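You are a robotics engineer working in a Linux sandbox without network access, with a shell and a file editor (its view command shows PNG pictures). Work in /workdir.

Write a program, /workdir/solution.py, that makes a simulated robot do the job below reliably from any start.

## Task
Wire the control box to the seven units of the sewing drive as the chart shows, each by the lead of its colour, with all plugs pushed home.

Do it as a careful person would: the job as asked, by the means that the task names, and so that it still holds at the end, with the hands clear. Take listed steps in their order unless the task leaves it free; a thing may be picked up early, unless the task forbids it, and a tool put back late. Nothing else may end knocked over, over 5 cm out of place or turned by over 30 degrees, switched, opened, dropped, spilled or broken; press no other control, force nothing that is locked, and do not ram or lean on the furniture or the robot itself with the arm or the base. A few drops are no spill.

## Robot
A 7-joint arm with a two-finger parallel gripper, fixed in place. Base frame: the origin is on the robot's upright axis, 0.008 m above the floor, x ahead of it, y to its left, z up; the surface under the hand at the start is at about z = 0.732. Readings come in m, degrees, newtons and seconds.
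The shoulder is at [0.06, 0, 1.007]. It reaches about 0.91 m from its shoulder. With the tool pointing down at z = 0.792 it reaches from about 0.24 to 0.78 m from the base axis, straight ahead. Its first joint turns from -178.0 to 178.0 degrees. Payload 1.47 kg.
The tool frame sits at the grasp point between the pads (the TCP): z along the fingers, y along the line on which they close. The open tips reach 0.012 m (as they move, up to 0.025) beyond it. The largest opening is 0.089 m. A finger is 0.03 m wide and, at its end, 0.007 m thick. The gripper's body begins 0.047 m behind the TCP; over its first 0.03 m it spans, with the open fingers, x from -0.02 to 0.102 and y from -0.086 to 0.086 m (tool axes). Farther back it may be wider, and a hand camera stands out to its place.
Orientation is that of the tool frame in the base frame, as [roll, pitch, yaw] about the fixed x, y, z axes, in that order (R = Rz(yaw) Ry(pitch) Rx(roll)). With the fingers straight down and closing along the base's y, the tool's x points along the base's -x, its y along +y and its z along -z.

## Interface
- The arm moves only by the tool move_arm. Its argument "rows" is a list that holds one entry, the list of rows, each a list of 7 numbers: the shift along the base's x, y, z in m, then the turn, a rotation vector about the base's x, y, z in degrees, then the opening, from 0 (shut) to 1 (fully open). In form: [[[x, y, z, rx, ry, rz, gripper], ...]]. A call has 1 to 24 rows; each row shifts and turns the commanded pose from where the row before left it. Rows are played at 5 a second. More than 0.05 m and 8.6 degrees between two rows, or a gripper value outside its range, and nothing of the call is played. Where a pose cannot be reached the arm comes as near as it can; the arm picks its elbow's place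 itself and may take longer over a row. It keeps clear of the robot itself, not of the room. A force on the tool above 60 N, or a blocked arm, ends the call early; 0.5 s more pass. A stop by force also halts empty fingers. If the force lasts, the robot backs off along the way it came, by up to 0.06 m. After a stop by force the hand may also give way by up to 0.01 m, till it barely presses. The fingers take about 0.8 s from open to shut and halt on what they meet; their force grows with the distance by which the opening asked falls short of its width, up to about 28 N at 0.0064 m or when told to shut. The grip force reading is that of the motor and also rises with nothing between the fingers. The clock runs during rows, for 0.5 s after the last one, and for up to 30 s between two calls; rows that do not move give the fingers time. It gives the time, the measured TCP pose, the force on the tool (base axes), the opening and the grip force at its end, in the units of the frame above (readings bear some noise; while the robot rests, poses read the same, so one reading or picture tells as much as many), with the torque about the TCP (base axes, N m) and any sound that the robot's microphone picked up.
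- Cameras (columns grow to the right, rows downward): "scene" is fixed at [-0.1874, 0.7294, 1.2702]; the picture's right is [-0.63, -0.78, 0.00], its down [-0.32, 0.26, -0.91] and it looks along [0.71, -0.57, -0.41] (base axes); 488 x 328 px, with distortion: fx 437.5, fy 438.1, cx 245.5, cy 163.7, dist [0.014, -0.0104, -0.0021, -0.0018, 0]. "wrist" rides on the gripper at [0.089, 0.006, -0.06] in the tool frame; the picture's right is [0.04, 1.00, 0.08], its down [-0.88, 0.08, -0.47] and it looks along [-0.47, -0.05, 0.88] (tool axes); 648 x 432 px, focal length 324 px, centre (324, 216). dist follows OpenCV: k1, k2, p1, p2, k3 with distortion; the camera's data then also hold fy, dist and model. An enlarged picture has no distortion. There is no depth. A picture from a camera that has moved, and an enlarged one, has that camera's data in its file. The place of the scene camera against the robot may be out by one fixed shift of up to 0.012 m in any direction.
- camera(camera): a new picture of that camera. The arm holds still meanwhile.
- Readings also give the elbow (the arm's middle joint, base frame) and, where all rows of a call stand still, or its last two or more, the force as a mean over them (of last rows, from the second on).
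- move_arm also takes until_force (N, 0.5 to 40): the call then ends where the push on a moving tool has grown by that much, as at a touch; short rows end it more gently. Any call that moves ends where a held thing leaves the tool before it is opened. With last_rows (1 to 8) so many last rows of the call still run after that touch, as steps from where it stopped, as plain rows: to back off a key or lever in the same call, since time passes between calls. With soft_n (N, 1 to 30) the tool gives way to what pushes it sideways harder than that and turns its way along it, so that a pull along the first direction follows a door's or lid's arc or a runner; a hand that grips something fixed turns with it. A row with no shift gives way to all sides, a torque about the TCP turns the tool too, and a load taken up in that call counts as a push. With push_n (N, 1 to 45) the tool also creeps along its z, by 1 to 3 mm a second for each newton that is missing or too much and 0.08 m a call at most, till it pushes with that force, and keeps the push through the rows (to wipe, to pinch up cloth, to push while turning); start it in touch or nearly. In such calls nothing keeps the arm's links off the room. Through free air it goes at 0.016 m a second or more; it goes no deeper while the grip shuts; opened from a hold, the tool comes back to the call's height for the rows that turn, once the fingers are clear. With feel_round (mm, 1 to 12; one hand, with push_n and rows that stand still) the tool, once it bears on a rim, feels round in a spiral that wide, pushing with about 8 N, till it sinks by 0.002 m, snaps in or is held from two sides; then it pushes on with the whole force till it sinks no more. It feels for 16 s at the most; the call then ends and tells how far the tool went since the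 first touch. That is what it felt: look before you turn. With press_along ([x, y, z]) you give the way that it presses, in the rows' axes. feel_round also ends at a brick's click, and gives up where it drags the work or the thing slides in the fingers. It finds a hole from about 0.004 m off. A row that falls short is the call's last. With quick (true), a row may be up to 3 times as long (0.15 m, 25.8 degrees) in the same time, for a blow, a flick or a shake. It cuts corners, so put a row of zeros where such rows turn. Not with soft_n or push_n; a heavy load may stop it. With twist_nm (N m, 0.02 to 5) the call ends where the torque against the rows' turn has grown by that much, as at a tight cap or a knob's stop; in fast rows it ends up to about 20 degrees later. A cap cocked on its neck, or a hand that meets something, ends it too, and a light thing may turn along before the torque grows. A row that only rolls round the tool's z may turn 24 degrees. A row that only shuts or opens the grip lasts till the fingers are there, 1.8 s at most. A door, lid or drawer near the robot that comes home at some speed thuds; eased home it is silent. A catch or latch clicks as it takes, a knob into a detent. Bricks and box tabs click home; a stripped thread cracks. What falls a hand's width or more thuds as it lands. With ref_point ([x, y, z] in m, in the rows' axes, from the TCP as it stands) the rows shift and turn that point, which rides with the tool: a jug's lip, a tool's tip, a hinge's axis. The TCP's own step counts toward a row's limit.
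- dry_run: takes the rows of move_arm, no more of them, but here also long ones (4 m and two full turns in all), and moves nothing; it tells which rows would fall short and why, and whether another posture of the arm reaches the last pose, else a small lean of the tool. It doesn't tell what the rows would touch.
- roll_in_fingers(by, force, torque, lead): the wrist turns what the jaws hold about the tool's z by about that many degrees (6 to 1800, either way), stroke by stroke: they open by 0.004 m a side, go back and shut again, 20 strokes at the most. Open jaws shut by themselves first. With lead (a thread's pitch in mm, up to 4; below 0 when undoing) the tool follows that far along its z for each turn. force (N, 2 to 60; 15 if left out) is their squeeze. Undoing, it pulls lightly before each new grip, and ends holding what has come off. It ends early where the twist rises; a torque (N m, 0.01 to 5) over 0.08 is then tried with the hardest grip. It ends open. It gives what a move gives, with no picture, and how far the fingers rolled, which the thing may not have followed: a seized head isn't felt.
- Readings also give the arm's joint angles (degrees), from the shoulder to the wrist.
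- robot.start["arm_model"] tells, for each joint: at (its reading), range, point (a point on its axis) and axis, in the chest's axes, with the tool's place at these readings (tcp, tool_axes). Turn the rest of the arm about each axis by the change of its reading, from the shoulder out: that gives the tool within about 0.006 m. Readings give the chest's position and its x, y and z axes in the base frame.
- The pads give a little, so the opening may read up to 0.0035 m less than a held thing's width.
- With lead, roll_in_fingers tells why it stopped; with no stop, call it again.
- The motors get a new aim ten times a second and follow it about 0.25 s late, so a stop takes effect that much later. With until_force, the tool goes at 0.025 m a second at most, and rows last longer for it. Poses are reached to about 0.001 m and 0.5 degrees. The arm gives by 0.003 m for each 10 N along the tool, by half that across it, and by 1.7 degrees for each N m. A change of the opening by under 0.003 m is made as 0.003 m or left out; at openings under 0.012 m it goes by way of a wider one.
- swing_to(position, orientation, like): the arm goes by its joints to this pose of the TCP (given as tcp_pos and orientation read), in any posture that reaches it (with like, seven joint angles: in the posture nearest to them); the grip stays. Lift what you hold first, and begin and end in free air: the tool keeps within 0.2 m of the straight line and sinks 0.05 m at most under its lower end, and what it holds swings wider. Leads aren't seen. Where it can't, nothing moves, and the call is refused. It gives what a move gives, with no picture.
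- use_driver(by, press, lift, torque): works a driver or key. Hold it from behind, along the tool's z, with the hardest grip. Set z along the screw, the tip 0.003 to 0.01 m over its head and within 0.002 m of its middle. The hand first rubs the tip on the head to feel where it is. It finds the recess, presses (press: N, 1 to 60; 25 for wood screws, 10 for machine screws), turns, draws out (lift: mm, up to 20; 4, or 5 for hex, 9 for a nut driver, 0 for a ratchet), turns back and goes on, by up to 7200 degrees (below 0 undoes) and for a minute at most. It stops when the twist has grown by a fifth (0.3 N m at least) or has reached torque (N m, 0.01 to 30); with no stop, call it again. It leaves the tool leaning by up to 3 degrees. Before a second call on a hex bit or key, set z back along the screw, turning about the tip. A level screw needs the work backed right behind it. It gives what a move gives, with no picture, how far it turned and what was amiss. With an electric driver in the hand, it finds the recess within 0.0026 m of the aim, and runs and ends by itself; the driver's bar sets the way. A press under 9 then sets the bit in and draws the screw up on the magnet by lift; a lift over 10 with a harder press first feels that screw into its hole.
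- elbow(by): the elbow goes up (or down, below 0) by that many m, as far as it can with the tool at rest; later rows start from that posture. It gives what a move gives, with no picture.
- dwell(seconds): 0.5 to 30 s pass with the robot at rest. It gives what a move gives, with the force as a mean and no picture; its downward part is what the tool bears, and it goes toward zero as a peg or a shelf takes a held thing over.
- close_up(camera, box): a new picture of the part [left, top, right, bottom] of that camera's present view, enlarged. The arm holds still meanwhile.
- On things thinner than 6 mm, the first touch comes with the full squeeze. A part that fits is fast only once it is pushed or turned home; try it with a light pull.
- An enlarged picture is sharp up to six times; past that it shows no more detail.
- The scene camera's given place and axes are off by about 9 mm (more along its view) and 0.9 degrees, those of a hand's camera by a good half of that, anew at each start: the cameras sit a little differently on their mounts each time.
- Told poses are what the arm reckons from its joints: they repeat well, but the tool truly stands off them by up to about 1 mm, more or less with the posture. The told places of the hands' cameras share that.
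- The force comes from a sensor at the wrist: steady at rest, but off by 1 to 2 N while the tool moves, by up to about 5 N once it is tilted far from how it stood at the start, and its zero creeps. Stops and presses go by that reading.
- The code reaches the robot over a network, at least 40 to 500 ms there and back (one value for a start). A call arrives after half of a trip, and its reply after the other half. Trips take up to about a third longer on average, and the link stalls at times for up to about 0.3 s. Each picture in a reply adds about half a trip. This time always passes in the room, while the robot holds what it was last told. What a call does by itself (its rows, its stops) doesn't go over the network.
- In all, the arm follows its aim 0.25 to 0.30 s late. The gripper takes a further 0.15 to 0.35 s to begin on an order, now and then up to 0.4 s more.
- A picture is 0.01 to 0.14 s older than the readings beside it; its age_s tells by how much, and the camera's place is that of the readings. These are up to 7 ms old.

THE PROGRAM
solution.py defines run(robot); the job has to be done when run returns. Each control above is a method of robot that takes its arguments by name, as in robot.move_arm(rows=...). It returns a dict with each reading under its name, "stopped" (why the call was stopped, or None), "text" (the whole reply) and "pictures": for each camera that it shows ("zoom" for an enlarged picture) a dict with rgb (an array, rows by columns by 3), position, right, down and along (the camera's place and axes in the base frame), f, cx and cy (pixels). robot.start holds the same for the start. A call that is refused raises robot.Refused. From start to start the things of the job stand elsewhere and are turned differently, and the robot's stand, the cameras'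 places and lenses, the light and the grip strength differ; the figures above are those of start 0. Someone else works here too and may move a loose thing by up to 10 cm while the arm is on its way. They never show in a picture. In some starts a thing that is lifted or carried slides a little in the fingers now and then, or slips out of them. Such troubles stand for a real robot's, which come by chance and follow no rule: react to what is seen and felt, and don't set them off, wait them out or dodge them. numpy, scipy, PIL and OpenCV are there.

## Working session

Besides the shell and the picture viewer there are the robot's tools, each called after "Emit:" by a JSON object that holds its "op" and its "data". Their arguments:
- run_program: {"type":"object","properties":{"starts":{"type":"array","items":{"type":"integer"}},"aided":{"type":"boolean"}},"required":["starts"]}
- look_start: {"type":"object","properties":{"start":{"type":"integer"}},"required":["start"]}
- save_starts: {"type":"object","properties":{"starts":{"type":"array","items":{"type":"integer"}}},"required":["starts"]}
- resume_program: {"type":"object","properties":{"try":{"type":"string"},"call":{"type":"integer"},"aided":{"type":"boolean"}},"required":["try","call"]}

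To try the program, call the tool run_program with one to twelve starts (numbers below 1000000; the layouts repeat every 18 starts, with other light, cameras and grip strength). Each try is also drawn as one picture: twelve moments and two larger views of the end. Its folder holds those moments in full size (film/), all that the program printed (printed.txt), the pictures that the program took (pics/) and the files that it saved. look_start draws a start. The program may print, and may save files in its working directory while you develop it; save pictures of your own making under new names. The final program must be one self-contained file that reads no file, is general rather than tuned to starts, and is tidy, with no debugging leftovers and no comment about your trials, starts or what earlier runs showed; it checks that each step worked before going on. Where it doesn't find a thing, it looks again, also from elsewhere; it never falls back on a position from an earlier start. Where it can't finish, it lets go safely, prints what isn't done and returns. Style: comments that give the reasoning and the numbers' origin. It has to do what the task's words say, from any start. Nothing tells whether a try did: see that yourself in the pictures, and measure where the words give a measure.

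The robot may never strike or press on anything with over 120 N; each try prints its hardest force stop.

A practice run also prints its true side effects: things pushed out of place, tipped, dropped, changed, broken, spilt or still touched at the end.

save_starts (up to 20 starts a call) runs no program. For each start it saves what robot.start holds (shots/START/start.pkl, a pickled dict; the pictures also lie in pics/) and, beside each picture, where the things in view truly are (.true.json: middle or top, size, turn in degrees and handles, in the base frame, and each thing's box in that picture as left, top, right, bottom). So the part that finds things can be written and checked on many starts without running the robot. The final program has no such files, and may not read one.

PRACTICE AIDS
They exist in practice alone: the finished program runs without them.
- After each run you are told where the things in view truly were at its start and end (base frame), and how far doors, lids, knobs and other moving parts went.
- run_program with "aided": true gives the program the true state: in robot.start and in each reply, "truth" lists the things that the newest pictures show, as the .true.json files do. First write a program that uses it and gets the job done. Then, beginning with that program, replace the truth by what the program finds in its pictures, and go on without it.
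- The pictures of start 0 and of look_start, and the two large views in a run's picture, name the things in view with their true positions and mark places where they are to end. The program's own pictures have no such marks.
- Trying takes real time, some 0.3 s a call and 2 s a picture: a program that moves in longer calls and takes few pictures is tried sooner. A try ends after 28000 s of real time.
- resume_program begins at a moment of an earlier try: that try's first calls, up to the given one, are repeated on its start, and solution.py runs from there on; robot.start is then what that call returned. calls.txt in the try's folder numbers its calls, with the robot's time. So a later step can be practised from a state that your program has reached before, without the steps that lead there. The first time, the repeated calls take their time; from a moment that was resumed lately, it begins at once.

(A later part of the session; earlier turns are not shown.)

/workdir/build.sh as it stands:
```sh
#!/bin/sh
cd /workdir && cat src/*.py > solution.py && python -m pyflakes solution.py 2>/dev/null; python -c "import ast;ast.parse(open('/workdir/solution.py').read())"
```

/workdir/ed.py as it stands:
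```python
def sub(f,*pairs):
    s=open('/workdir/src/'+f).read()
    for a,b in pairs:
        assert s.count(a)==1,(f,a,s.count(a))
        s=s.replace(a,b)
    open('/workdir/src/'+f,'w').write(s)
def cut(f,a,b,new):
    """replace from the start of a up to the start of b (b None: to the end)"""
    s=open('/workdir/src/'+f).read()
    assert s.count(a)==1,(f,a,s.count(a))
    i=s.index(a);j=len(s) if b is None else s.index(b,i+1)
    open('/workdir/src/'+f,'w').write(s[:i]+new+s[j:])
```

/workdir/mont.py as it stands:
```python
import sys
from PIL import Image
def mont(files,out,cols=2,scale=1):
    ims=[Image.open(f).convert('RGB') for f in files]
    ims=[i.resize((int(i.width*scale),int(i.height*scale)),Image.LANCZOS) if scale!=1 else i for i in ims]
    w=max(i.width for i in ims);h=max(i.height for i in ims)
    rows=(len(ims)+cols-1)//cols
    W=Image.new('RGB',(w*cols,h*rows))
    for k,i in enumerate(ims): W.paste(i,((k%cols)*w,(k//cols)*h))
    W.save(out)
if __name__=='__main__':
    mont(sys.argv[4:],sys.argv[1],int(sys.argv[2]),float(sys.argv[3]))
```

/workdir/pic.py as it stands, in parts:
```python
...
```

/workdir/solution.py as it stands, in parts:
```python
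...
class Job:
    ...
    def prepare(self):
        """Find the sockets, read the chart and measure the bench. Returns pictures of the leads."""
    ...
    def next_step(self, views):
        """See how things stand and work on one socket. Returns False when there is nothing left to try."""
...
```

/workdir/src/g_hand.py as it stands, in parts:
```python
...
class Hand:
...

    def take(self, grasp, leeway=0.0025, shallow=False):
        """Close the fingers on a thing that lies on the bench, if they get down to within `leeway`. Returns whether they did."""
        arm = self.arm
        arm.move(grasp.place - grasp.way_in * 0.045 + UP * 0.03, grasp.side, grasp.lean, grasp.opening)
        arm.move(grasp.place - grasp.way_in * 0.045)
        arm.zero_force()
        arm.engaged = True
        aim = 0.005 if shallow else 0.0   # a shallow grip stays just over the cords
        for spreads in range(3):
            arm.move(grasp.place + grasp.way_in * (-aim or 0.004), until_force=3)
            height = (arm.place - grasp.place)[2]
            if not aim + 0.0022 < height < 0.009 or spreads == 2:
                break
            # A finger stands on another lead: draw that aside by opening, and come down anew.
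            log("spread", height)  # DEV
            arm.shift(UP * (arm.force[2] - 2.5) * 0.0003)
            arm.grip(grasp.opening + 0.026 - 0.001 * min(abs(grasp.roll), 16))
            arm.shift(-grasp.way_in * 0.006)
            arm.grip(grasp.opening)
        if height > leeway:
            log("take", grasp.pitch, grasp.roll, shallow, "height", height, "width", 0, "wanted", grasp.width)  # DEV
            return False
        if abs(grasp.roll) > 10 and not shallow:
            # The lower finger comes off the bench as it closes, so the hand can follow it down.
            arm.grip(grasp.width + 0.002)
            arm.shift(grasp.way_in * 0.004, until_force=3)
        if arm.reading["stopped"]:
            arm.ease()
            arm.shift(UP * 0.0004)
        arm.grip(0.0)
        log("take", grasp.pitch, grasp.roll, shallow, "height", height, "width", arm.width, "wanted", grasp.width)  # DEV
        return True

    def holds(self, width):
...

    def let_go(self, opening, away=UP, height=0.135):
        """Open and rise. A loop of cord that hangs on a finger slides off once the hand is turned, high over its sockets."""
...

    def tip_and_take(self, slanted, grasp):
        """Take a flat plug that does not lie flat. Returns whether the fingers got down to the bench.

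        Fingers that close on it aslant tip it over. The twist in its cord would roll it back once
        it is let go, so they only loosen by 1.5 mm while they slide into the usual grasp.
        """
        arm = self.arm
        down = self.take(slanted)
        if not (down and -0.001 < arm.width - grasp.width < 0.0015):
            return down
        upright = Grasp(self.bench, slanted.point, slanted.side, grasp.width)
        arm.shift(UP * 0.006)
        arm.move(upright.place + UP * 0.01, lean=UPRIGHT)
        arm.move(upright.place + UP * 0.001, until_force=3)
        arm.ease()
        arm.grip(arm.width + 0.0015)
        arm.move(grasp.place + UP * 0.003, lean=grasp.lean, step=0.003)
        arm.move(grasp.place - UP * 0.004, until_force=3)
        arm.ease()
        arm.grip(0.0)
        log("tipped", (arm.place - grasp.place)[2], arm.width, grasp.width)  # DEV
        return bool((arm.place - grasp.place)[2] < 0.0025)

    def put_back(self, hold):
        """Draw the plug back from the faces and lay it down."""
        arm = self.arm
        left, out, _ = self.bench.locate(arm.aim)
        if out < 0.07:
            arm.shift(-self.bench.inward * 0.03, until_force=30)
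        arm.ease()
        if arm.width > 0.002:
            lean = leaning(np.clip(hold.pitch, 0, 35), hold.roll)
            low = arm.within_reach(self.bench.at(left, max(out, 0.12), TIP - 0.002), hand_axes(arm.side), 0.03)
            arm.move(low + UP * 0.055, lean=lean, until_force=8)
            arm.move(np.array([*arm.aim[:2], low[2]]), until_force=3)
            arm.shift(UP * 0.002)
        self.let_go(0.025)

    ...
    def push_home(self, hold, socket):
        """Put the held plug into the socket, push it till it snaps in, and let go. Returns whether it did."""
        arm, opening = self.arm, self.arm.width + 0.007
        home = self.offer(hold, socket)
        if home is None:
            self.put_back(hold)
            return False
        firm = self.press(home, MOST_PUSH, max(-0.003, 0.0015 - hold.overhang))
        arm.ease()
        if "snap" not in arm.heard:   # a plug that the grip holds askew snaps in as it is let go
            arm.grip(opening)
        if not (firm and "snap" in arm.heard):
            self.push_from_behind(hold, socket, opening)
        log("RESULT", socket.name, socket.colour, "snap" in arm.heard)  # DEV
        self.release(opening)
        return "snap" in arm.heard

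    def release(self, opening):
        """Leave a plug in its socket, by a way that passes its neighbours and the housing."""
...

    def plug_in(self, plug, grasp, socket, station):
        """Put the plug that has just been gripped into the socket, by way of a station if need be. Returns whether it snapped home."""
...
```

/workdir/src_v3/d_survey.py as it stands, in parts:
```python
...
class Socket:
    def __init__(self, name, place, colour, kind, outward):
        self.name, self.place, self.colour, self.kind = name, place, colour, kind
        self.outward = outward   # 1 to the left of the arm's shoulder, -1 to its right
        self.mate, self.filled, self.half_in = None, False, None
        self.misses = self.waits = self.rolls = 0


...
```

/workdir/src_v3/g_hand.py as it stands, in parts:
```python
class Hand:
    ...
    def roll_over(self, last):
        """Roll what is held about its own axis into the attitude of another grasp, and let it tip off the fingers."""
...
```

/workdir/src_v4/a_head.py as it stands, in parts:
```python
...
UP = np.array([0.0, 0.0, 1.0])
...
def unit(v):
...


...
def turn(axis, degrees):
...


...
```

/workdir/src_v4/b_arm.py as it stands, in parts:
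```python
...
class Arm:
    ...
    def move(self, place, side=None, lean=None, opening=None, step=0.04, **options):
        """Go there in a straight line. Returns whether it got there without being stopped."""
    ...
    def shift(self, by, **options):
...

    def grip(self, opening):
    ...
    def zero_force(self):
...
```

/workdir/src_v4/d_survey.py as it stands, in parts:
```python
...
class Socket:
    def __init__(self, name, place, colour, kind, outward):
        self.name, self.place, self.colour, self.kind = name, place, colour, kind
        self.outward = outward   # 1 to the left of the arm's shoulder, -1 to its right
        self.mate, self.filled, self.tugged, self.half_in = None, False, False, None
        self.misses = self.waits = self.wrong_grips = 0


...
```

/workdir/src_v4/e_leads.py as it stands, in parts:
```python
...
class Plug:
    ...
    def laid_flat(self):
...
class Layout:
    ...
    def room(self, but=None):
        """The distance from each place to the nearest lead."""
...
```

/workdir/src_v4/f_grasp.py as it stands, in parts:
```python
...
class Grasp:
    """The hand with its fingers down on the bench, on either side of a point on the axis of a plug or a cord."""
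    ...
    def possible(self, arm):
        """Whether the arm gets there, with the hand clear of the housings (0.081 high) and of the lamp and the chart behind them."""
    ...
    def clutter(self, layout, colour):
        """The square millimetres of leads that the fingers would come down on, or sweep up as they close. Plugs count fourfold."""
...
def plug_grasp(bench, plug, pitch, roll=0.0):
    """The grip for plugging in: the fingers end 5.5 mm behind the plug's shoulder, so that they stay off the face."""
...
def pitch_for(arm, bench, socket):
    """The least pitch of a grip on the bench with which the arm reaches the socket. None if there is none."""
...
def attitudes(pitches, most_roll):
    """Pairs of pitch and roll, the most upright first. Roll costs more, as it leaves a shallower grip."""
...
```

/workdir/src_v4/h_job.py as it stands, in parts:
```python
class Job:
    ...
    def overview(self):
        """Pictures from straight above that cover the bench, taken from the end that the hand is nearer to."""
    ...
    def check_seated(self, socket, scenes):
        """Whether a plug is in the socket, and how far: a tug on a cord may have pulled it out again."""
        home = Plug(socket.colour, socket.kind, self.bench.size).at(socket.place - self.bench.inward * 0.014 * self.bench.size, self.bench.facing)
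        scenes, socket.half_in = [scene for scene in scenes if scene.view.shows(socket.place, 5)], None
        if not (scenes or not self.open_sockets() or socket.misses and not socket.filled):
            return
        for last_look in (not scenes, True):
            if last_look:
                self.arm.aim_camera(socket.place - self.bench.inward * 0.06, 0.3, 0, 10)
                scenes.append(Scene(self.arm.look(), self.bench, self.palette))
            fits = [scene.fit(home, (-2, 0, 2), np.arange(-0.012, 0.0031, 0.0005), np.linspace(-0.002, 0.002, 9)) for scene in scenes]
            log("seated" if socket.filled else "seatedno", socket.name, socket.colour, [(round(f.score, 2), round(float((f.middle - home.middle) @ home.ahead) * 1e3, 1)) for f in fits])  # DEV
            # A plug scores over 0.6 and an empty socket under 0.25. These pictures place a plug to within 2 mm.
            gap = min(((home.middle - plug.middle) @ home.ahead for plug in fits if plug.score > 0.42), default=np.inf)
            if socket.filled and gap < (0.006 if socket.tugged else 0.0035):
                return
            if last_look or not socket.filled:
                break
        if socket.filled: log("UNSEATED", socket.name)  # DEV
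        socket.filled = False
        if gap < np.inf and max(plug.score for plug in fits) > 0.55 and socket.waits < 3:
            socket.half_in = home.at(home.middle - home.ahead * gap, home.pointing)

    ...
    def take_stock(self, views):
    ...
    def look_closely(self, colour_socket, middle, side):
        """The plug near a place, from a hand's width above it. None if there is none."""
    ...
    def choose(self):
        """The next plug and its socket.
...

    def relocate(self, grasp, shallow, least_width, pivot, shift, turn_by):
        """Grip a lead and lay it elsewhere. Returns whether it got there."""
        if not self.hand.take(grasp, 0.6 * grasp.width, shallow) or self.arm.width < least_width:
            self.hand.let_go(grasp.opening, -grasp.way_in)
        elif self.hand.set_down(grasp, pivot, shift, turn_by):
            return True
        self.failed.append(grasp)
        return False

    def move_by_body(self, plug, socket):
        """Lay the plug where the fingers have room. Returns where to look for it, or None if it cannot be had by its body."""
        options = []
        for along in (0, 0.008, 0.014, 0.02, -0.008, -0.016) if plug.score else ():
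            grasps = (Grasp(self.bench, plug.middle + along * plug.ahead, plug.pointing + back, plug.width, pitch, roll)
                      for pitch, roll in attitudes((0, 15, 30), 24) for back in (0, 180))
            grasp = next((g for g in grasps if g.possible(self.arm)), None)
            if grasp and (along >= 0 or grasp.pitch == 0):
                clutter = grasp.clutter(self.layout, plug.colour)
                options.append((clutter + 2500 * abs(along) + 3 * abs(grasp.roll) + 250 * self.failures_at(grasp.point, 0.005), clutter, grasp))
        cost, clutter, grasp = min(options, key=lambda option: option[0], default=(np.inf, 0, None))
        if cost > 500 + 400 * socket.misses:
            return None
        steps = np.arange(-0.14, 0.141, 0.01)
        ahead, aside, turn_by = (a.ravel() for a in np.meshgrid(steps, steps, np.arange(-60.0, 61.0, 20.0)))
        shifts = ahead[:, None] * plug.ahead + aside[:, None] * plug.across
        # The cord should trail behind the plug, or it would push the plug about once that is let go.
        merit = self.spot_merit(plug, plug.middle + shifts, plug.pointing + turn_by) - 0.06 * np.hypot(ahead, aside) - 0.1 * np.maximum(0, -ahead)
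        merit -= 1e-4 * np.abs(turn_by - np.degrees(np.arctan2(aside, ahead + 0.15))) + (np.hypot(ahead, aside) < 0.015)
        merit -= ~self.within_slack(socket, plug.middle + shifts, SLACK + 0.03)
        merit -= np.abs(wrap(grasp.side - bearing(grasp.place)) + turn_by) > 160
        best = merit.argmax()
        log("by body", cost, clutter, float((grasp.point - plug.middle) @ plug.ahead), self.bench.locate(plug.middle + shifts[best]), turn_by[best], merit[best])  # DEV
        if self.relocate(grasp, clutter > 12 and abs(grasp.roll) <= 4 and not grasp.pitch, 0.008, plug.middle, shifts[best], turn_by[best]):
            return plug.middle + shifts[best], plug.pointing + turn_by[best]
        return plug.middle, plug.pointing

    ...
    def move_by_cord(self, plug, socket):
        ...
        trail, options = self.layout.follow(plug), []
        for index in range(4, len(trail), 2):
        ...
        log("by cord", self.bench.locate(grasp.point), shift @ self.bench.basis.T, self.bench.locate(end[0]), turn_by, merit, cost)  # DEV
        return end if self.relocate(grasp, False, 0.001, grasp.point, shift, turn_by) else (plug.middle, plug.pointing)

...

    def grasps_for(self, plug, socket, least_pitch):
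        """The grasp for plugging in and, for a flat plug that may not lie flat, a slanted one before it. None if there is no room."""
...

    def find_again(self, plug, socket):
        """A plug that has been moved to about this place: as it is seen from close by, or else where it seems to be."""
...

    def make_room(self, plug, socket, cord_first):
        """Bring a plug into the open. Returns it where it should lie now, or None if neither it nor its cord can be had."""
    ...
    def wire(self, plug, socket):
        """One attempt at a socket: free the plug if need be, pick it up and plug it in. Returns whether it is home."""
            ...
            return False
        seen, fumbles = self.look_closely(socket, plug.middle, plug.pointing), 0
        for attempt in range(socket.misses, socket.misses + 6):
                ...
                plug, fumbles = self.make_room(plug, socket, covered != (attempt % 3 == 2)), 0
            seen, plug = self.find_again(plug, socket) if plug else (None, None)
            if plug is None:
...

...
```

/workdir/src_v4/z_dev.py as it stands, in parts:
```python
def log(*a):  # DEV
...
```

```bash
cd /workdir && cat > /tmp/e.py <<'E'
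from ed import *
cut('g_hand.py','    def tip_and_take(','    def put_back(','''    def roll_over(self, grasp, last):
        """Lay a flat plug that stands on its narrow side on to a wide one. Returns whether it did stand so.

        It is held by its top 4 mm and set down leaning, so that its foot meets the bench before the
        lower finger does. Then the upper finger, drawn aside, pushes it past the point where it tips.
        """
        arm = self.arm
        if not (self.take(grasp, 0.012, 0.0095) and abs(arm.width - grasp.width) < 0.0015):
            self.let_go(grasp.opening + 0.003)
            return False
        arm.shift(UP * 0.012)
        arm.move(last.place + UP * 0.015, lean=last.lean)
        arm.zero_force()
        arm.move(last.place, until_force=3)
        log("rolled", last.roll, (arm.place - last.place)[2], arm.width)  # DEV
        aside = unit(last.way_in * (-1, -1, 0))
        arm.grip(last.opening)
        arm.shift(aside * 0.018 + UP * 0.0005, until_force=5)
        self.let_go(last.opening, unit(UP + aside))
        return True

''')
sub('g_hand.py',
('''    def take(self, grasp, leeway=0.0025, shallow=False):
        """Close the fingers on a thing that lies on the bench, if they get down to within `leeway`. Returns whether they did."""''',
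'''    def take(self, grasp, leeway=0.0025, aim=0.0):
        """Lower the fingers round a thing to `aim` over the bench. They close if they get lower than `leeway`; returns whether they did."""'''),
('''        aim = 0.005 if shallow else 0.0   # a shallow grip stays just over the cords
''',''),
('grasp.roll, shallow, "height", height, "width", 0','grasp.roll, aim, "height", height, "width", 0'),
('grasp.roll, shallow, "height", height, "width", arm','grasp.roll, aim, "height", height, "width", arm'),
('> 10 and not shallow','> 10 and not aim'),
('''        self.release(opening)
        socket.tugged = True
''','''        self.release(opening)
'''))
sub('d_survey.py',
('''        self.mate, self.filled, self.tugged, self.half_in = None, False, False, None
        self.misses = self.waits = self.wrong_grips = 0
''','''        self.mate, self.filled, self.half_in = None, False, None
        self.misses = self.waits = self.doubts = self.turns = 0
'''))
sub('h_job.py',
('''            if socket.filled and gap < (0.006 if socket.tugged else 0.0035):
''','''            # A cord across its front makes it seem to stand out, so each time that it is pushed home anew it is trusted further.
            if socket.filled and gap < 0.0035 * (1 + socket.doubts):
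'''),
('''        socket.filled = False
        if gap''','''        socket.filled, socket.doubts = False, socket.doubts + socket.filled
        if gap'''),
('def relocate(self, grasp, shallow, least','def relocate(self, grasp, height, least'),
('0.6 * grasp.width, shallow)','0.6 * grasp.width, height)'),
('''        if self.relocate(grasp, clutter > 12 and abs(grasp.roll) <= 4 and not grasp.pitch, 0.008,''',
'''        over_cords = clutter > 12 and abs(grasp.roll) <= 4 and not grasp.pitch
        if self.relocate(grasp, 0.005 * over_cords, 0.008,'''),
('self.relocate(grasp, False, 0.001','self.relocate(grasp, 0.0, 0.001'))
cut('h_job.py','    def grasps_for(','    def find_again(','''    def grasp_for(self, plug, socket, least_pitch):
        """The grasp for plugging in, or None if there is no room for it."""
        options = (plug_grasp(self.bench, plug.laid_flat(), pitch, roll)
                   for pitch, roll in attitudes({least_pitch, max(least_pitch, 17)}, 0 if plug.kind == "flat" else 16))
        grasp = next((g for g in options if g.possible(self.arm)), None)
        log("plan", least_pitch, plug.roll == 90, grasp and (grasp.pitch, grasp.roll, grasp.clutter(self.layout, plug.colour)), self.covered(plug))  # DEV
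        # A cord along a whole finger makes about 130 square millimetres. Mostly it rolls aside, or can be drawn aside.
        return grasp if grasp and grasp.clutter(self.layout, plug.colour) <= 200 + 20 * socket.misses else None

    def roll_for(self, plug, socket):
        """The first and last grasp for rolling a flat plug over, or None if there is no room.

        It tips at 39 degrees, and past 55 the knuckles meet the bench. In case its cord is twisted, the tries go either way in turn.
        """
        way, narrow = (-1) ** socket.turns, plug.laid_flat().height
        for roll in way * np.array([52, 44, 36, -52, -44, -36]):
            for back in (0, 1):
                first = Grasp(self.bench, plug.middle, plug.pointing + 180 * back, narrow)
                last = Grasp(self.bench, plug.middle + np.sign(roll) * 0.009 * plug.across, first.side, narrow - 0.0035, 0, roll * (-1) ** back)
                if first.possible(self.arm) and last.possible(self.arm) and first.clutter(self.layout, plug.colour) < 60 + 20 * socket.misses:
                    return first, last
        return None

''')
cut('h_job.py','        seen, fumbles = self.look_closely(socket, plug.middle, plug.pointing), 0','            seen, plug = self.find_again(plug, socket) if plug',
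'''        seen, fumbles, felt_on_edge = self.look_closely(socket, plug.middle, plug.pointing), 0, None
        for attempt in range(socket.misses, socket.misses + 6):
            if seen is None and plug.score > 0:
                self.mistaken.append(plug)
                return False
            plug = seen or plug
            covered = self.covered(plug) >= 12 + 6 * attempt
            ready = seen and fumbles < 2 and not covered
            on_edge = plug.roll == 90 if felt_on_edge is None else felt_on_edge
            if ready and on_edge and (grasps := self.roll_for(plug, socket)):
                felt_on_edge = None if self.hand.roll_over(*grasps) else False
                socket.turns, fumbles = socket.turns + 1, fumbles + 0.9
            elif ready and not on_edge and (grasp := self.grasp_for(plug, socket, pitch_for(self.arm, self.bench, station))):
                down = self.hand.take(grasp)
                if down and self.hand.holds(grasp.width):
                    return self.hand.plug_in(plug.laid_flat(), grasp, socket, station)
                felt_on_edge = plug.kind == "flat" and self.hand.holds(plug.laid_flat().height) or None
                self.hand.let_go(grasp.opening + 0.003, -grasp.way_in)
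                # A wrong grip is worth a second try on the spot; a place where the fingers do not get down is not.
                fumbles += 2 - down - bool(felt_on_edge)
            else:
                # What lies under other leads is drawn out by its cord. Every third time the other way goes first.
                plug, fumbles, felt_on_edge = self.make_room(plug, socket, covered != (attempt % 3 == 2)), 0, None
''')
E
python3 -c "import sys;sys.path.insert(0,'.');exec(open('/tmp/e.py').read())" && grep -n -A36 'def wire' src/h_job.py; grep -n 'camera' runs/025_start25/calls.txt | awk '$0~/22[23][0-9]\./' | cut -c1-120; grep -n camera runs/025_start30/calls.txt | awk '$0~/ 5[23][0-9]\./' | cut -c1-120
```

```text
308:    def wire(self, plug, socket):
309-        """One attempt at a socket: free the plug if need be, pick it up and plug it in. Returns whether it is home."""
310-        station = self.station_for(socket)
311-        if station is None:
312-            return False
313-        seen, fumbles, felt_on_edge = self.look_closely(socket, plug.middle, plug.pointing), 0, None
314-        for attempt in range(socket.misses, socket.misses + 6):
315-            if seen is None and plug.score > 0:
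316-                self.mistaken.append(plug)
317-                return False
318-            plug = seen or plug
319-            covered = self.covered(plug) >= 12 + 6 * attempt
320-            ready = seen and fumbles < 2 and not covered
321-            on_edge = plug.roll == 90 if felt_on_edge is None else felt_on_edge
322-            if ready and on_edge and (grasps := self.roll_for(plug, socket)):
323-                felt_on_edge = None if self.hand.roll_over(*grasps) else False
324-                socket.turns, fumbles = socket.turns + 1, fumbles + 0.9
325-            elif ready and not on_edge and (grasp := self.grasp_for(plug, socket, pitch_for(self.arm, self.bench, station))):
326-                down = self.hand.take(grasp)
327-                if down and self.hand.holds(grasp.width):
328-                    return self.hand.plug_in(plug.laid_flat(), grasp, socket, station)
329-                felt_on_edge = plug.kind == "flat" and self.hand.holds(plug.laid_flat().height) or None
330-                self.hand.let_go(grasp.opening + 0.003, -grasp.way_in)
331-                # A wrong grip is worth a second try on the spot; a place where the fingers do not get down is not.
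332-                fumbles += 2 - down - bool(felt_on_edge)
333-            else:
334-                # What lies under other leads is drawn out by its cord. Every third time the other way goes first.
335-                plug, fumbles, felt_on_edge = self.make_room(plug, socket, covered != (attempt % 3 == 2)), 0, None
336-            seen, plug = self.find_again(plug, socket) if plug else (None, None)
337-            if plug is None:
338-                break
339-        return False
340-
341-    def prepare(self):
342-        """Find the sockets, read the chart and measure the bench. Returns pictures of the leads."""
343-        survey = Survey(self.arm)
344-        survey.run()
1546:1546 2225.9 s camera
1548:1548 2228.5 s camera
1550:1550 2231.0 s camera
307:307 525.8 s camera
309:309 528.5 s camera
311:311 531.5 s camera
```

```bash
cd /workdir && cat > /tmp/e.py <<'E'
from ed import *
sub('h_job.py',('fumbles < 2 and not covered','fumbles < 3 and not covered'),('fumbles + 0.9','fumbles + 1'),
('fumbles += 2 - down - bool(felt_on_edge)','fumbles += 0 if felt_on_edge else 2 if down else 3'))
E
python3 -c "import sys;sys.path.insert(0,'.');exec(open('/tmp/e.py').read())"
echo "025_start25 2231" > resume.txt
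cat > resume_body.py <<'E'
for s in job.sockets:
    if s.name=='port 4': s.filled=True; s.doubts=2
for k in range(2):
    job.take_stock(job.overview())
    job.loose={c:p for c,p in job.loose.items() if c=='blue'}
    p,s=job.choose()
    s.filled=job.wire(p,s)
    log('->',s.name,s.filled)
job.take_stock(job.overview())
E
./build.sh; cat resume_tail.py >> solution.py
```

```text
(no output)
```

Emit:
{"op": "resume_program", "data": {"try": "025_start25", "call": 934, "aided": true}}

```text
start 25: the program ran to its end; ended at 1773 s after 223 calls; force stops 0; side effects: none; picture: runs/026_start25/film.png
truly, at the start (base frame, m): blue lead middle [0.497, 0.203, 0.742]; blue plug middle [0.491, 0.456, 0.745], turned -4.0 degrees; blue plug middle [0.491, -0.048, 0.744], turned -169.0 degrees; green lead middle [0.581, 0.18, 0.741]; green plug middle [0.538, 0.435, 0.744], turned 9.0 degrees; green plug middle [0.62, -0.075, 0.744], turned -171.0 degrees; yellow lead middle [0.393, 0.239, 0.741]; yellow plug middle [0.354, 0.483, 0.744], turned -14.0 degrees; yellow plug middle [0.406, -0.011, 0.744], turned 165.0 degrees; red lead middle [0.536, 0.078, 0.741]; red plug middle [0.566, 0.331, 0.744], turned 3.0 degrees; red plug middle [0.498, -0.176, 0.744], turned 172.0 degrees; white lead middle [0.301, 0.067, 0.733]; white plug middle [0.346, 0.278, 0.745], turned -71.0 degrees; white plug middle [0.378, -0.167, 0.744], turned -158.0 degrees; orange lead middle [0.516, 0.311, 0.742]
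truly, at the end (base frame, m): blue lead middle [0.457, 0.385, 0.749]; blue plug middle [0.591, 0.556, 0.782], turned 94.0 degrees; blue plug middle [0.409, 0.14, 0.744], turned -2.0 degrees; green lead middle [0.576, 0.25, 0.764]; green plug middle [0.604, 0.366, 0.782], turned -86.0 degrees; green plug middle [0.611, 0.251, 0.782], turned -87.0 degrees; yellow lead middle [0.385, 0.284, 0.741]; yellow plug middle [0.35, 0.513, 0.744], turned -32.0 degrees; yellow plug middle [0.411, 0.042, 0.744], turned 158.0 degrees; red lead middle [0.505, 0.044, 0.755]; red plug middle [0.613, 0.182, 0.781], turned -86.0 degrees; red plug middle [0.629, -0.083, 0.781], turned -87.0 degrees; white lead middle [0.301, 0.067, 0.733]; white plug middle [0.346, 0.278, 0.745], turned -71.0 degrees; white plug middle [0.378, -0.167, 0.744], turned -157.0 degrees; orange lead middle [0.497, 0.057, 0.755]
```

```bash
cd /workdir; cat > lg <<'E'
#!/bin/sh
grep -v '^    \|^stock\|^seated\|^truth\|^profile\|^adjust\|^box\|^circle\|^held' /workdir/runs/$1/log.txt | cut -c1-${2:-140}
E
chmod +x lg; ./lg 026_start25; python3 pic.py 026_start25 1340-1780z 5 0.45
```

```text
close blue [([-0.0261, 0.0269, 0.006], 90, 0.9, 90)]
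by cord [-0.0788, 0.1072, 0.0022] [-0.1833, 0.1216, 0.0] [-0.1413, 0.1354, 0.006] 60.0 -0.0016 0.025
spread 0.0046
take 0 0 0.0 height 0.0006 width 0.0 wanted 0.0075
close blue [([-0.027, 0.027, 0.006], 89, 0.69, 90)]
by cord [-0.0573, 0.1217, 0.0022] [0.197, 0.0979, 0.0] [0.0049, 0.1456, 0.006] -26.9461 0.0111 0.0622
spread 0.0046
spread 0.0034
take 0 0 0.0 height 0.0033 width 0.0032 wanted 0.0075
HELD FAST 0.0032
close blue [([-0.0471, 0.0232, 0.006], 69, 0.7, 90)]
by cord [-0.0966, 0.0843, 0.0022] [-0.1059, 0.12, 0.0] [-0.1418, 0.1317, 0.006] 60.0 0.019 0.089
spread 0.0045
take 0 0 0.0 height 0.0004 width 0.0 wanted 0.0075
close blue [([-0.0402, 0.0148, 0.006], 66, 0.83, 90)]
by cord [-0.2386, 0.169, 0.0022] [-0.1833, 0.1216, 0.0] [-0.0796, 0.124, 0.006] -49.9956 -0.0436 0.0516
spread 0.0038
take 0 0 0.0 height 0.0007 width 0.0032 wanted 0.0075
close blue []
close blue [([-0.0768, 0.0592, 0.006], 97, 0.85, 90)]
by body 107.0 0 0.014 [0.053, 0.1468, 0.006] 20.0 0.02
spread 0.0058
spread 0.003
take 30 24 0.0 height 0.002 width 0.0 wanted 0.0116
close blue [([-0.0802, 0.0502, 0.006], 92, 0.81, 90)]
by cord [-0.1854, 0.1116, 0.0022] [0.197, 0.0979, 0.0] [-0.1017, 0.1376, 0.006] -60.0 0.018 0.0082
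spread 0.0048
spread 0.0046
take 0 0 0.0 height 0.0045 width 0 wanted 0.0075
close blue [([-0.0808, 0.0525, 0.006], 97, 0.91, 90)]
-> the unit for port 1 False
close blue [([-0.0811, 0.0521, 0.006], 97, 0.88, 90)]
by cord [-0.163, 0.0883, 0.0022] [0.1349, 0.1191, 0.0] [-0.1014, 0.1334, 0.006] -60.0 0.009 0.0048
take 0 0 0.0 height 0.001 width 0.0027 wanted 0.0075
close blue [([-0.0657, 0.1055, 0.006], -21, 0.97, 90)]
by body 171 171 0.0 [-0.1406, 0.1336, 0.006] -40.0 0.0238
take 0 0 0.005 height 0.0054 width 0.0145 wanted 0.0116
close blue [([-0.1389, 0.1332, 0.006], -62, 0.98, 0)]
plan 19 False (19, 0, 0) 0
take 19 0 0.0 height 0.0007 width 0.0145 wanted 0.0143
plug in the unit for port 1 blue [0.0183, -0.0, 0.031] 19 0.0
RESULT the unit for port 1 blue True
-> the unit for port 1 True
[('945', '1364.5'), ('960', '1396.7'), ('986', '1449.8'), ('1001', '1478.9'), ('1019', '1520.1'), ('1020', '1520.5'), ('1046', '1574.5'), ('1064', '1604.0'), ('1075', '1623.7'), ('1088', '1656.7'), ('1100', '1682.2'), ('1108', '1714.8')]
```

View /workdir/v/m.png

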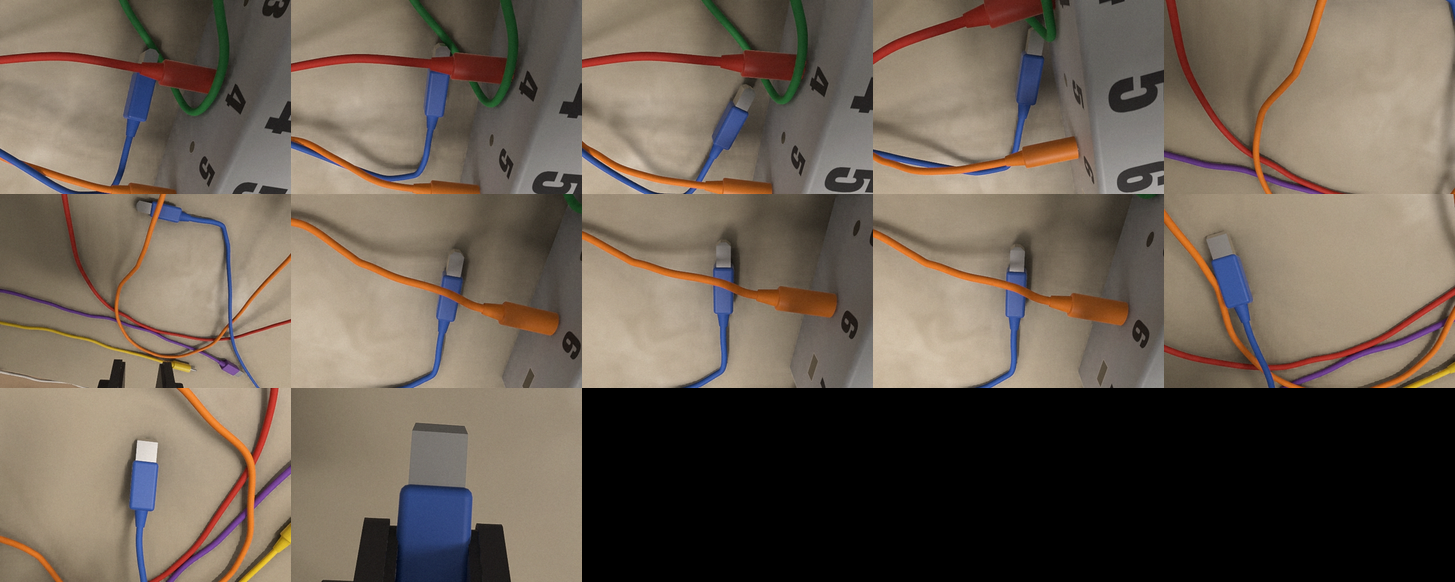

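```bash
cd /workdir && echo "025_start30 531" > resume.txt
cat > resume_body.py <<'E'
job.next_step(job.overview())
E
cat > edge_tail.py <<'E'

resume_run = run
def run(robot):
    if robot.start["time"] > 5: return resume_run(robot)
    job = Job(robot); views = job.prepare(); arm, hand, bench = job.arm, job.hand, job.bench
    for k in range(4):
        job.take_stock(views or job.overview()); views = None
        job.loose = {c: p for c, p in job.loose.items() if c in ('blue', 'purple')}
        plug, s = job.choose()
        for tries in range(3):
            seen, plug = job.find_again(plug, s)
            if plug is None: break
            plug = seen or plug
            if seen and seen.roll == 90: break
            done = False
            for way in (1, -1) if seen else ():
                pt = plug.middle - plug.ahead * 0.031
                a, b = Grasp(bench, pt, plug.pointing, 0.009, 0, -20 * way), Grasp(bench, pt, plug.pointing, 0.006, 0, 53 * way)
                if a.possible(arm) and b.possible(arm) and a.clutter(job.layout, plug.colour) < 30:
                    log("STAND UP")
                    if hand.take(a, 0.004):
                        arm.shift(UP * 0.015); arm.move(b.place + UP * 0.015, lean=b.lean); arm.zero_force(); arm.move(b.place + UP * 0.001, until_force=3)
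                        arm.grip(0.013); arm.shift(unit(b.way_in * (-1, -1, 0)) * 0.012 + UP * 0.004, until_force=5)
                    hand.let_go(0.013); done = True
                    break
            if not done:
                plug = job.make_room(plug, s, False) or plug
        if plug is not None:
            log("=====", s.name)
            s.filled = job.wire(plug, s)
E
./build.sh; cat resume_tail.py edge_tail.py >> solution.py; python3 -c "import solution"
```

```text
(no output)
```

Emit:
{"op": "run_program", "data": {"starts": [2,7,9,14,15,17], "aided": true}}

```text
start 2: the program ran to its end; ended at 695 s after 432 calls; force stops 0; side effects: none; picture: runs/027_start2/film.png
truly, at the start (base frame, m): blue lead middle [0.511, 0.142, 0.751]; blue plug middle [0.478, 0.387, 0.754], turned 29.0 degrees; blue plug middle [0.51, -0.109, 0.754], turned 169.0 degrees; green lead middle [0.6, -0.077, 0.753]; green plug middle [0.658, 0.169, 0.754], turned -30.0 degrees; green plug middle [0.549, -0.325, 0.754], turned 154.0 degrees; yellow lead middle [0.426, 0.058, 0.751]; yellow plug middle [0.455, 0.313, 0.754], turned -10.0 degrees; yellow plug middle [0.36, -0.188, 0.754], turned 154.0 degrees; red lead middle [0.503, -0.123, 0.751]; red plug middle [0.477, 0.122, 0.754], turned 23.0 degrees; red plug middle [0.456, -0.368, 0.754], turned -174.0 degrees; white lead middle [0.383, -0.001, 0.751]; white plug middle [0.43, 0.246, 0.754], turned -4.0 degrees; white plug middle [0.334, -0.25, 0.754], turned 174.0 degrees; orange lead middle [0.581, -0.004, 0.751]
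truly, at the end (base frame, m): blue lead middle [0.56, 0.248, 0.766]; blue plug middle [0.686, 0.384, 0.791], turned -95.0 degrees; blue plug middle [0.662, 0.113, 0.791], turned -95.0 degrees; green lead middle [0.6, -0.077, 0.753]; green plug middle [0.658, 0.169, 0.754], turned -30.0 degrees; green plug middle [0.549, -0.325, 0.754], turned 154.0 degrees; yellow lead middle [0.424, 0.058, 0.751]; yellow plug middle [0.456, 0.313, 0.754], turned -10.0 degrees; yellow plug middle [0.361, -0.189, 0.754], turned 155.0 degrees; red lead middle [0.502, -0.113, 0.751]; red plug middle [0.514, 0.141, 0.754], turned 5.0 degrees; red plug middle [0.459, -0.362, 0.754], turned -175.0 degrees; white lead middle [0.383, -0.001, 0.751]; white plug middle [0.43, 0.246, 0.754], turned -4.0 degrees; white plug middle [0.333, -0.25, 0.754], turned 174.0 degrees; orange lead middle [0.581, -0.004, 0.751]

start 7: the program ran to its end; ended at 683 s after 431 calls; force stops 0; side effects: none; picture: runs/027_start7/film.png
truly, at the start (base frame, m): blue lead middle [0.496, 0.203, 0.741]; blue plug middle [0.499, 0.453, 0.745], turned -13.0 degrees; blue plug middle [0.491, -0.043, 0.744], turned -162.0 degrees; green lead middle [0.581, 0.18, 0.741]; green plug middle [0.538, 0.435, 0.744], turned 9.0 degrees; green plug middle [0.62, -0.075, 0.744], turned -171.0 degrees; yellow lead middle [0.393, 0.239, 0.741]; yellow plug middle [0.354, 0.48, 0.744], turned -17.0 degrees; yellow plug middle [0.407, -0.01, 0.744], turned 163.0 degrees; red lead middle [0.536, 0.077, 0.741]; red plug middle [0.566, 0.331, 0.745], turned 4.0 degrees; red plug middle [0.497, -0.175, 0.744], turned 172.0 degrees; white lead middle [0.301, 0.068, 0.732]; white plug middle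 [0.347, 0.276, 0.746], turned -72.0 degrees; white plug middle [0.38, -0.165, 0.744], turned -158.0 degrees; orange lead middle [0.516, 0.311, 0.742]
truly, at the end (base frame, m): blue lead middle [0.482, 0.413, 0.758]; blue plug middle [0.591, 0.556, 0.782], turned -86.0 degrees; blue plug middle [0.608, 0.286, 0.782], turned -86.0 degrees; green lead middle [0.581, 0.18, 0.741]; green plug middle [0.538, 0.435, 0.744], turned 9.0 degrees; green plug middle [0.62, -0.075, 0.744], turned -171.0 degrees; yellow lead middle [0.389, 0.239, 0.741]; yellow plug middle [0.347, 0.477, 0.744], turned -18.0 degrees; yellow plug middle [0.406, -0.01, 0.744], turned 164.0 degrees; red lead middle [0.536, 0.077, 0.741]; red plug middle [0.566, 0.331, 0.745], turned 3.0 degrees; red plug middle [0.497, -0.175, 0.744], turned 172.0 degrees; white lead middle [0.301, 0.068, 0.732]; white plug middle [0.347, 0.276, 0.746], turned -72.0 degrees; white plug middle [0.38, -0.165, 0.744], turned -158.0 degrees; orange lead middle [0.516, 0.311, 0.742]

start 9: the program ran to its end; ended at 671 s after 413 calls; force stops 0; side effects: none; picture: runs/027_start9/film.png
truly, at the start (base frame, m): blue lead middle [0.429, 0.109, 0.746]; blue plug middle [0.412, 0.351, 0.75], turned 7.0 degrees; blue plug middle [0.425, -0.132, 0.749], turned -151.0 degrees; green lead middle [0.484, -0.012, 0.748]; green plug middle [0.562, 0.205, 0.749], turned -62.0 degrees; green plug middle [0.454, -0.263, 0.749], turned 167.0 degrees; yellow lead middle [0.372, 0.174, 0.746]; yellow plug middle [0.38, -0.083, 0.749], turned -170.0 degrees; red lead middle [0.508, 0.083, 0.746]; red plug middle [0.565, -0.155, 0.749], turned 178.0 degrees; white lead middle [0.338, 0.097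, 0.746]; white plug middle [0.327, 0.353, 0.749], turned 2.0 degrees; white plug middle [0.348, -0.159, 0.749], turned -175.0 degrees; orange lead middle [0.478, 0.146, 0.746]; orange plug middle [0.478, -0.111, 0.749], turned -180.0 degrees; purple lead middle [0.388, -0.001, 0.746]
truly, at the end (base frame, m): blue lead middle [0.487, 0.315, 0.762]; blue plug middle [0.606, 0.428, 0.787], turned -93.0 degrees; blue plug middle [0.591, 0.159, 0.787], turned -93.0 degrees; green lead middle [0.484, -0.012, 0.748]; green plug middle [0.563, 0.205, 0.749], turned -61.0 degrees; green plug middle [0.454, -0.263, 0.749], turned 167.0 degrees; yellow lead middle [0.371, 0.173, 0.746]; yellow plug middle [0.379, -0.084, 0.749], turned -170.0 degrees; red lead middle [0.508, 0.083, 0.746]; red plug middle [0.565, -0.155, 0.749], turned 178.0 degrees; white lead middle [0.338, 0.097, 0.746]; white plug middle [0.326, 0.353, 0.749], turned 2.0 degrees; white plug middle [0.348, -0.159, 0.749], turned -175.0 degrees; orange lead middle [0.478, 0.146, 0.746]; orange plug middle [0.477, -0.111, 0.749], turned -180.0 degrees; purple lead middle [0.46, -0.199, 0.763]

start 14: the program ran to its end; ended at 753 s after 448 calls; force stops 0; side effects: none; picture: runs/027_start14/film.png
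truly, at the start (base frame, m): blue lead middle [0.268, 0.34, 0.741]; blue plug middle [0.045, 0.461, 0.745], turned 54.0 degrees; blue plug middle [0.462, 0.184, 0.745], turned -142.0 degrees; green lead middle [0.514, 0.346, 0.742]; green plug middle [0.318, 0.505, 0.744], turned 64.0 degrees; green plug middle [0.684, 0.155, 0.744], turned -148.0 degrees; yellow lead middle [0.204, 0.301, 0.742]; yellow plug middle [0.002, 0.461, 0.744], turned 56.0 degrees; yellow plug middle [0.409, 0.144, 0.744], turned -124.0 degrees; red lead middle [0.54, 0.276, 0.742]; red plug middle [0.349, 0.433, 0.745], turned 63.0 degrees; red plug middle [0.702, 0.089, 0.744], turned -159.0 degrees; white lead middle [0.231, 0.2, 0.741]; white plug middle [0.076, 0.377, 0.744], turned -6.0 degrees; white plug middle [0.419, 0.031, 0.744], turned -135.0 degrees; orange lead middle [0.325, 0.434, 0.741]
truly, at the end (base frame, m): blue lead middle [0.209, 0.476, 0.758]; blue plug middle [0.194, 0.655, 0.782], turned -44.0 degrees; blue plug middle [0.39, 0.467, 0.782], turned -44.0 degrees; green lead middle [0.514, 0.346, 0.742]; green plug middle [0.318, 0.505, 0.744], turned 64.0 degrees; green plug middle [0.684, 0.155, 0.744], turned -148.0 degrees; yellow lead middle [0.209, 0.303, 0.741]; yellow plug middle [0.006, 0.454, 0.745], turned 70.0 degrees; yellow plug middle [0.41, 0.142, 0.745], turned -125.0 degrees; red lead middle [0.54, 0.276, 0.742]; red plug middle [0.349, 0.433, 0.745], turned 63.0 degrees; red plug middle [0.702, 0.089, 0.744], turned -159.0 degrees; white lead middle [0.231, 0.2, 0.741]; white plug middle [0.076, 0.377, 0.744], turned -6.0 degrees; white plug middle [0.419, 0.031, 0.744], turned -135.0 degrees; orange lead middle [0.325, 0.434, 0.741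]

start 15: the program ran to its end; ended at 848 s after 445 calls; force stops 0; side effects: none; picture: runs/027_start15/film.png
truly, at the start (base frame, m): blue lead middle [0.38, 0.238, 0.749]; blue plug middle [0.365, 0.495, 0.752], turned 3.0 degrees; blue plug middle [0.39, -0.018, 0.752], turned -177.0 degrees; green lead middle [0.449, 0.135, 0.749]; green plug middle [0.399, 0.387, 0.752], turned 11.0 degrees; green plug middle [0.497, -0.118, 0.752], turned -168.0 degrees; yellow lead middle [0.321, 0.156, 0.75]; yellow plug middle [0.319, 0.41, 0.752], turned -8.0 degrees; yellow plug middle [0.321, -0.098, 0.752], turned 171.0 degrees; red lead middle [0.432, 0.079, 0.75]; red plug middle [0.463, 0.333, 0.752], turned -5.0 degrees; red plug middle [0.399, -0.174, 0.752], turned 172.0 degrees; white lead middle [0.333, 0.068, 0.751]; white plug middle [0.349, 0.321, 0.752], turned 5.0 degrees; white plug middle [0.28, -0.18, 0.752], turned 161.0 degrees; orange lead middle [0.529, 0.214, 0.749]
truly, at the end (base frame, m): blue lead middle [0.423, 0.349, 0.765]; blue plug middle [0.537, 0.49, 0.789], turned -87.0 degrees; blue plug middle [0.546, 0.217, 0.789], turned -88.0 degrees; green lead middle [0.449, 0.135, 0.749]; green plug middle [0.399, 0.388, 0.752], turned 10.0 degrees; green plug middle [0.497, -0.118, 0.752], turned -168.0 degrees; yellow lead middle [0.323, 0.15, 0.75]; yellow plug middle [0.315, 0.405, 0.752], turned -3.0 degrees; yellow plug middle [0.317, -0.104, 0.752], turned 173.0 degrees; red lead middle [0.428, 0.08, 0.75]; red plug middle [0.462, 0.333, 0.752], turned -6.0 degrees; red plug middle [0.391, -0.172, 0.752], turned 178.0 degrees; white lead middle [0.333, 0.061, 0.751]; white plug middle [0.347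, 0.314, 0.752], turned 9.0 degrees; white plug middle [0.278, -0.187, 0.752], turned 164.0 degrees; orange lead middle [0.529, 0.214, 0.749]

start 17: the program ran to its end; ended at 708 s after 445 calls; force stops 0; side effects: none; picture: runs/027_start17/film.png
truly, at the start (base frame, m): blue lead middle [0.393, -0.187, 0.735]; blue plug middle [0.57, 0.0, 0.738], turned -45.0 degrees; blue plug middle [0.203, -0.359, 0.738], turned 126.0 degrees; green lead middle [0.436, -0.284, 0.736]; green plug middle [0.623, -0.146, 0.738], turned -68.0 degrees; green plug middle [0.328, -0.49, 0.738], turned 108.0 degrees; yellow lead middle [0.338, -0.153, 0.735]; yellow plug middle [0.497, 0.048, 0.738], turned -37.0 degrees; yellow plug middle [0.151, -0.328, 0.738], turned 130.0 degrees; red lead middle [0.301, -0.329, 0.735]; red plug middle [0.467, -0.134, 0.738], turned -41.0 degrees; red plug middle [0.133, -0.523, 0.738], turned 139.0 degrees; white lead middle [0.261, -0.198, 0.736]; white plug middle [0.391, 0.012, 0.738], turned -42.0 degrees; white plug middle [0.101, -0.389, 0.738], turned 119.0 degrees; orange lead middle [0.512, -0.165, 0.735]
truly, at the end (base frame, m): blue lead middle [0.558, -0.043, 0.751]; blue plug middle [0.735, -0.013, 0.775], turned -129.0 degrees; blue plug middle [0.564, -0.224, 0.775], turned -129.0 degrees; green lead middle [0.436, -0.284, 0.736]; green plug middle [0.328, -0.49, 0.738], turned 108.0 degrees; yellow lead middle [0.335, -0.149, 0.736]; yellow plug middle [0.145, -0.319, 0.738], turned -53.0 degrees; red lead middle [0.299, -0.325, 0.735]; red plug middle [0.468, -0.132, 0.738], turned -41.0 degrees; red plug middle [0.135, -0.52, 0.738], turned 143.0 degrees; white lead middle [0.261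, -0.198, 0.736]; white plug middle [0.391, 0.012, 0.738], turned -42.0 degrees; white plug middle [0.101, -0.389, 0.738], turned 119.0 degrees; orange lead middle [0.512, -0.165, 0.735]; orange plug middle [0.329, -0.343, 0.738], turned 131.0 degrees; purple lead middle [0.253, -0.44, 0.751]
```

Emit:
{"op": "resume_program", "data": {"try": "025_start30", "call": 311, "aided": true}}

```text
start 30: the program ran to its end; ended at 715 s after 102 calls; force stops 0; side effects: none; picture: runs/028_start30/film.png
truly, at the start (base frame, m): blue lead middle [0.198, 0.525, 0.74]; blue plug middle [0.022, 0.712, 0.743], turned 43.0 degrees; blue plug middle [0.371, 0.335, 0.743], turned -137.0 degrees; green lead middle [0.349, 0.556, 0.74]; green plug middle [0.19, 0.733, 0.743], turned 28.0 degrees; green plug middle [0.481, 0.357, 0.743], turned 165.0 degrees; yellow lead middle [0.186, 0.429, 0.74]; yellow plug middle [-0.012, 0.579, 0.743], turned 59.0 degrees; yellow plug middle [0.358, 0.255, 0.743], turned -97.0 degrees; red lead middle [0.282, 0.466, 0.74]; red plug middle [0.089, 0.588, 0.743], turned 94.0 degrees; red plug middle [0.454, 0.288, 0.743], turned -123.0 degrees; white lead middle [0.24, 0.301, 0.74]; white plug middle [0.077, 0.492, 0.743], turned 27.0 degrees; white plug middle [0.397, 0.105, 0.743], turned -159.0 degrees; orange lead middle [0.293, 0.497, 0.74]
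truly, at the end (base frame, m): blue lead middle [0.194, 0.522, 0.74]; blue plug middle [0.022, 0.712, 0.743], turned 43.0 degrees; blue plug middle [0.348, 0.318, 0.743], turned -145.0 degrees; green lead middle [0.317, 0.572, 0.756]; green plug middle [0.314, 0.659, 0.779], turned -50.0 degrees; green plug middle [0.391, 0.569, 0.779], turned -50.0 degrees; yellow lead middle [0.186, 0.429, 0.74]; yellow plug middle [-0.012, 0.579, 0.743], turned 59.0 degrees; yellow plug middle [0.358, 0.255, 0.743], turned -97.0 degrees; red lead middle [0.275, 0.469, 0.74]; red plug middle [0.088, 0.591, 0.743], turned 91.0 degrees; red plug middle [0.44, 0.303, 0.743], turned -107.0 degrees; white lead middle [0.24, 0.301, 0.74]; white plug middle [0.077, 0.492, 0.743], turned 27.0 degrees; white plug middle [0.397, 0.105, 0.743], turned -159.0 degrees; orange lead middle [0.405, 0.372, 0.758]
```

```bash
cd /workdir; ./lg 028_start30 100; for k in 2 7 9 14 15 17; do echo "-- $k"; ./lg 027_start$k | grep 'STAND\|^=====\|^rolled\|^plan\|^by \|^RESULT\|^close\|CAUGHT\|SNAG\|0.0095' | sed -E 's/^close [a-z]+ \[\(.*, ([0-9.]+), ([0-9]+)\)\]/c\2/; s/^(by [a-z]+).*/\1/; s/^plan.*/plan/; s/^RESULT.* (True|False)/=\1\n/; s/^=====.*/|/; s/^take.*width ([0-9.]+) wanted.*/w\1/' | paste -sd' '; done
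```

```text
===== 541.6 the unit for port 7 purple
close purple [([-0.2527, 0.1021, 0.006], -112, 0.97, 90)]
take 0.0 0.0 0.0095 height 0.0098 width 0.0112 wanted 0.0111
rolled 52 0.0001 0.0112
close purple [([-0.2576, 0.0898, 0.006], -104, 0.97, 90)]
take 0.0 0.0 0.0095 height 0.0095 width 0.0112 wanted 0.0111
rolled 52 0.0002 0.0112
close purple [([-0.2602, 0.0774, 0.006], -97, 0.97, 90)]
take 0.0 0.0 0.0095 height 0.0098 width 0.0112 wanted 0.0111
rolled 52 -0.0003 0.0112
close purple [([-0.2612, 0.0656, 0.006], -92, 0.99, 90)]
by body 0 0 0.0 [-0.2693, 0.1358, 0.006] -20.0 0.0254
take 0 0 0.0 height 0.0012 width 0.0112 wanted 0.0111
close purple [([-0.2806, 0.1363, 0.006], -116, 1.0, 90)]
take 0.0 0.0 0.0095 height 0.0096 width 0.0112 wanted 0.0111
rolled 52 0.0002 0.0112
close purple [([-0.285, 0.1298, 0.006], -110, 0.99, 90)]
take 0.0 0.0 0.0095 height 0.0096 width 0.0112 wanted 0.0111
rolled 52 -0.0 0.0112
close purple [([-0.2887, 0.1227, 0.006], -105, 1.0, 90)]
-- 2
c0 by body c0 STAND UP c0 STAND UP | c0 plan =True  c0 STAND UP c0 STAND UP c0 STAND UP | c0 plan =True  c0 STAND UP c0 STAND UP c0 STAND UP | c0 plan =True  c0 by body c0 STAND UP c0 STAND UP | c0 plan =True 
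-- 7
c0 by body c0 STAND UP c0 STAND UP | c0 plan =True  c0 by body c0 STAND UP c0 STAND UP | c0 plan =True  c0 STAND UP c0 STAND UP c0 STAND UP | c0 plan =True  c0 by body c0 STAND UP c0 STAND UP | c0 plan =True 
-- 9
c0 STAND UP c0 STAND UP c0 by body | c0 plan =True  c0 by body c0 STAND UP c0 STAND UP | c0 plan =True  c0 STAND UP c0 STAND UP c0 STAND UP | c0 plan =True  c0 by body c0 STAND UP c0 STAND UP SNAG [-0.6, 0.0, -0.1] | c0 plan =True 
-- 14
c0 STAND UP c0 STAND UP c0 STAND UP | c0 plan =True  c0 by body c0 STAND UP c0 STAND UP | c0 plan =True  c0 STAND UP c0 STAND UP c0 STAND UP | c0 plan =True  c0 STAND UP c0 STAND UP c0 STAND UP | c0 plan =True 
-- 15
c0 STAND UP c0 STAND UP c0 STAND UP | c0 plan =True  c0 by body c0 STAND UP SNAG [0.0, 0.0, 0.2] SNAG [0.1, 0.2, 0.0] c0 STAND UP | c0 plan =True  c0 STAND UP c0 STAND UP c0 STAND UP | c90 w0.0112 rolled 52 -0.0 0.0112 c90 w0.0112 rolled -52 0.0002 0.0112 c0 plan =True  c0 by body c0 by body c0 by body | c0 plan =True 
-- 17
c0 STAND UP c0 STAND UP c0 STAND UP | c0 plan =True  c0 by body c0 by body c0 by body | c0 plan =True  c0 STAND UP c0 STAND UP c0 STAND UP | c0 plan =True  c0 STAND UP SNAG [0.0, 0.1, 0.0] SNAG [0.1, -0.1, -0.1] c0 STAND UP SNAG [-0.1, 0.0, 0.0] c0 STAND UP SNAG [0.0, 0.0, 0.1] | c0 plan =True 
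```

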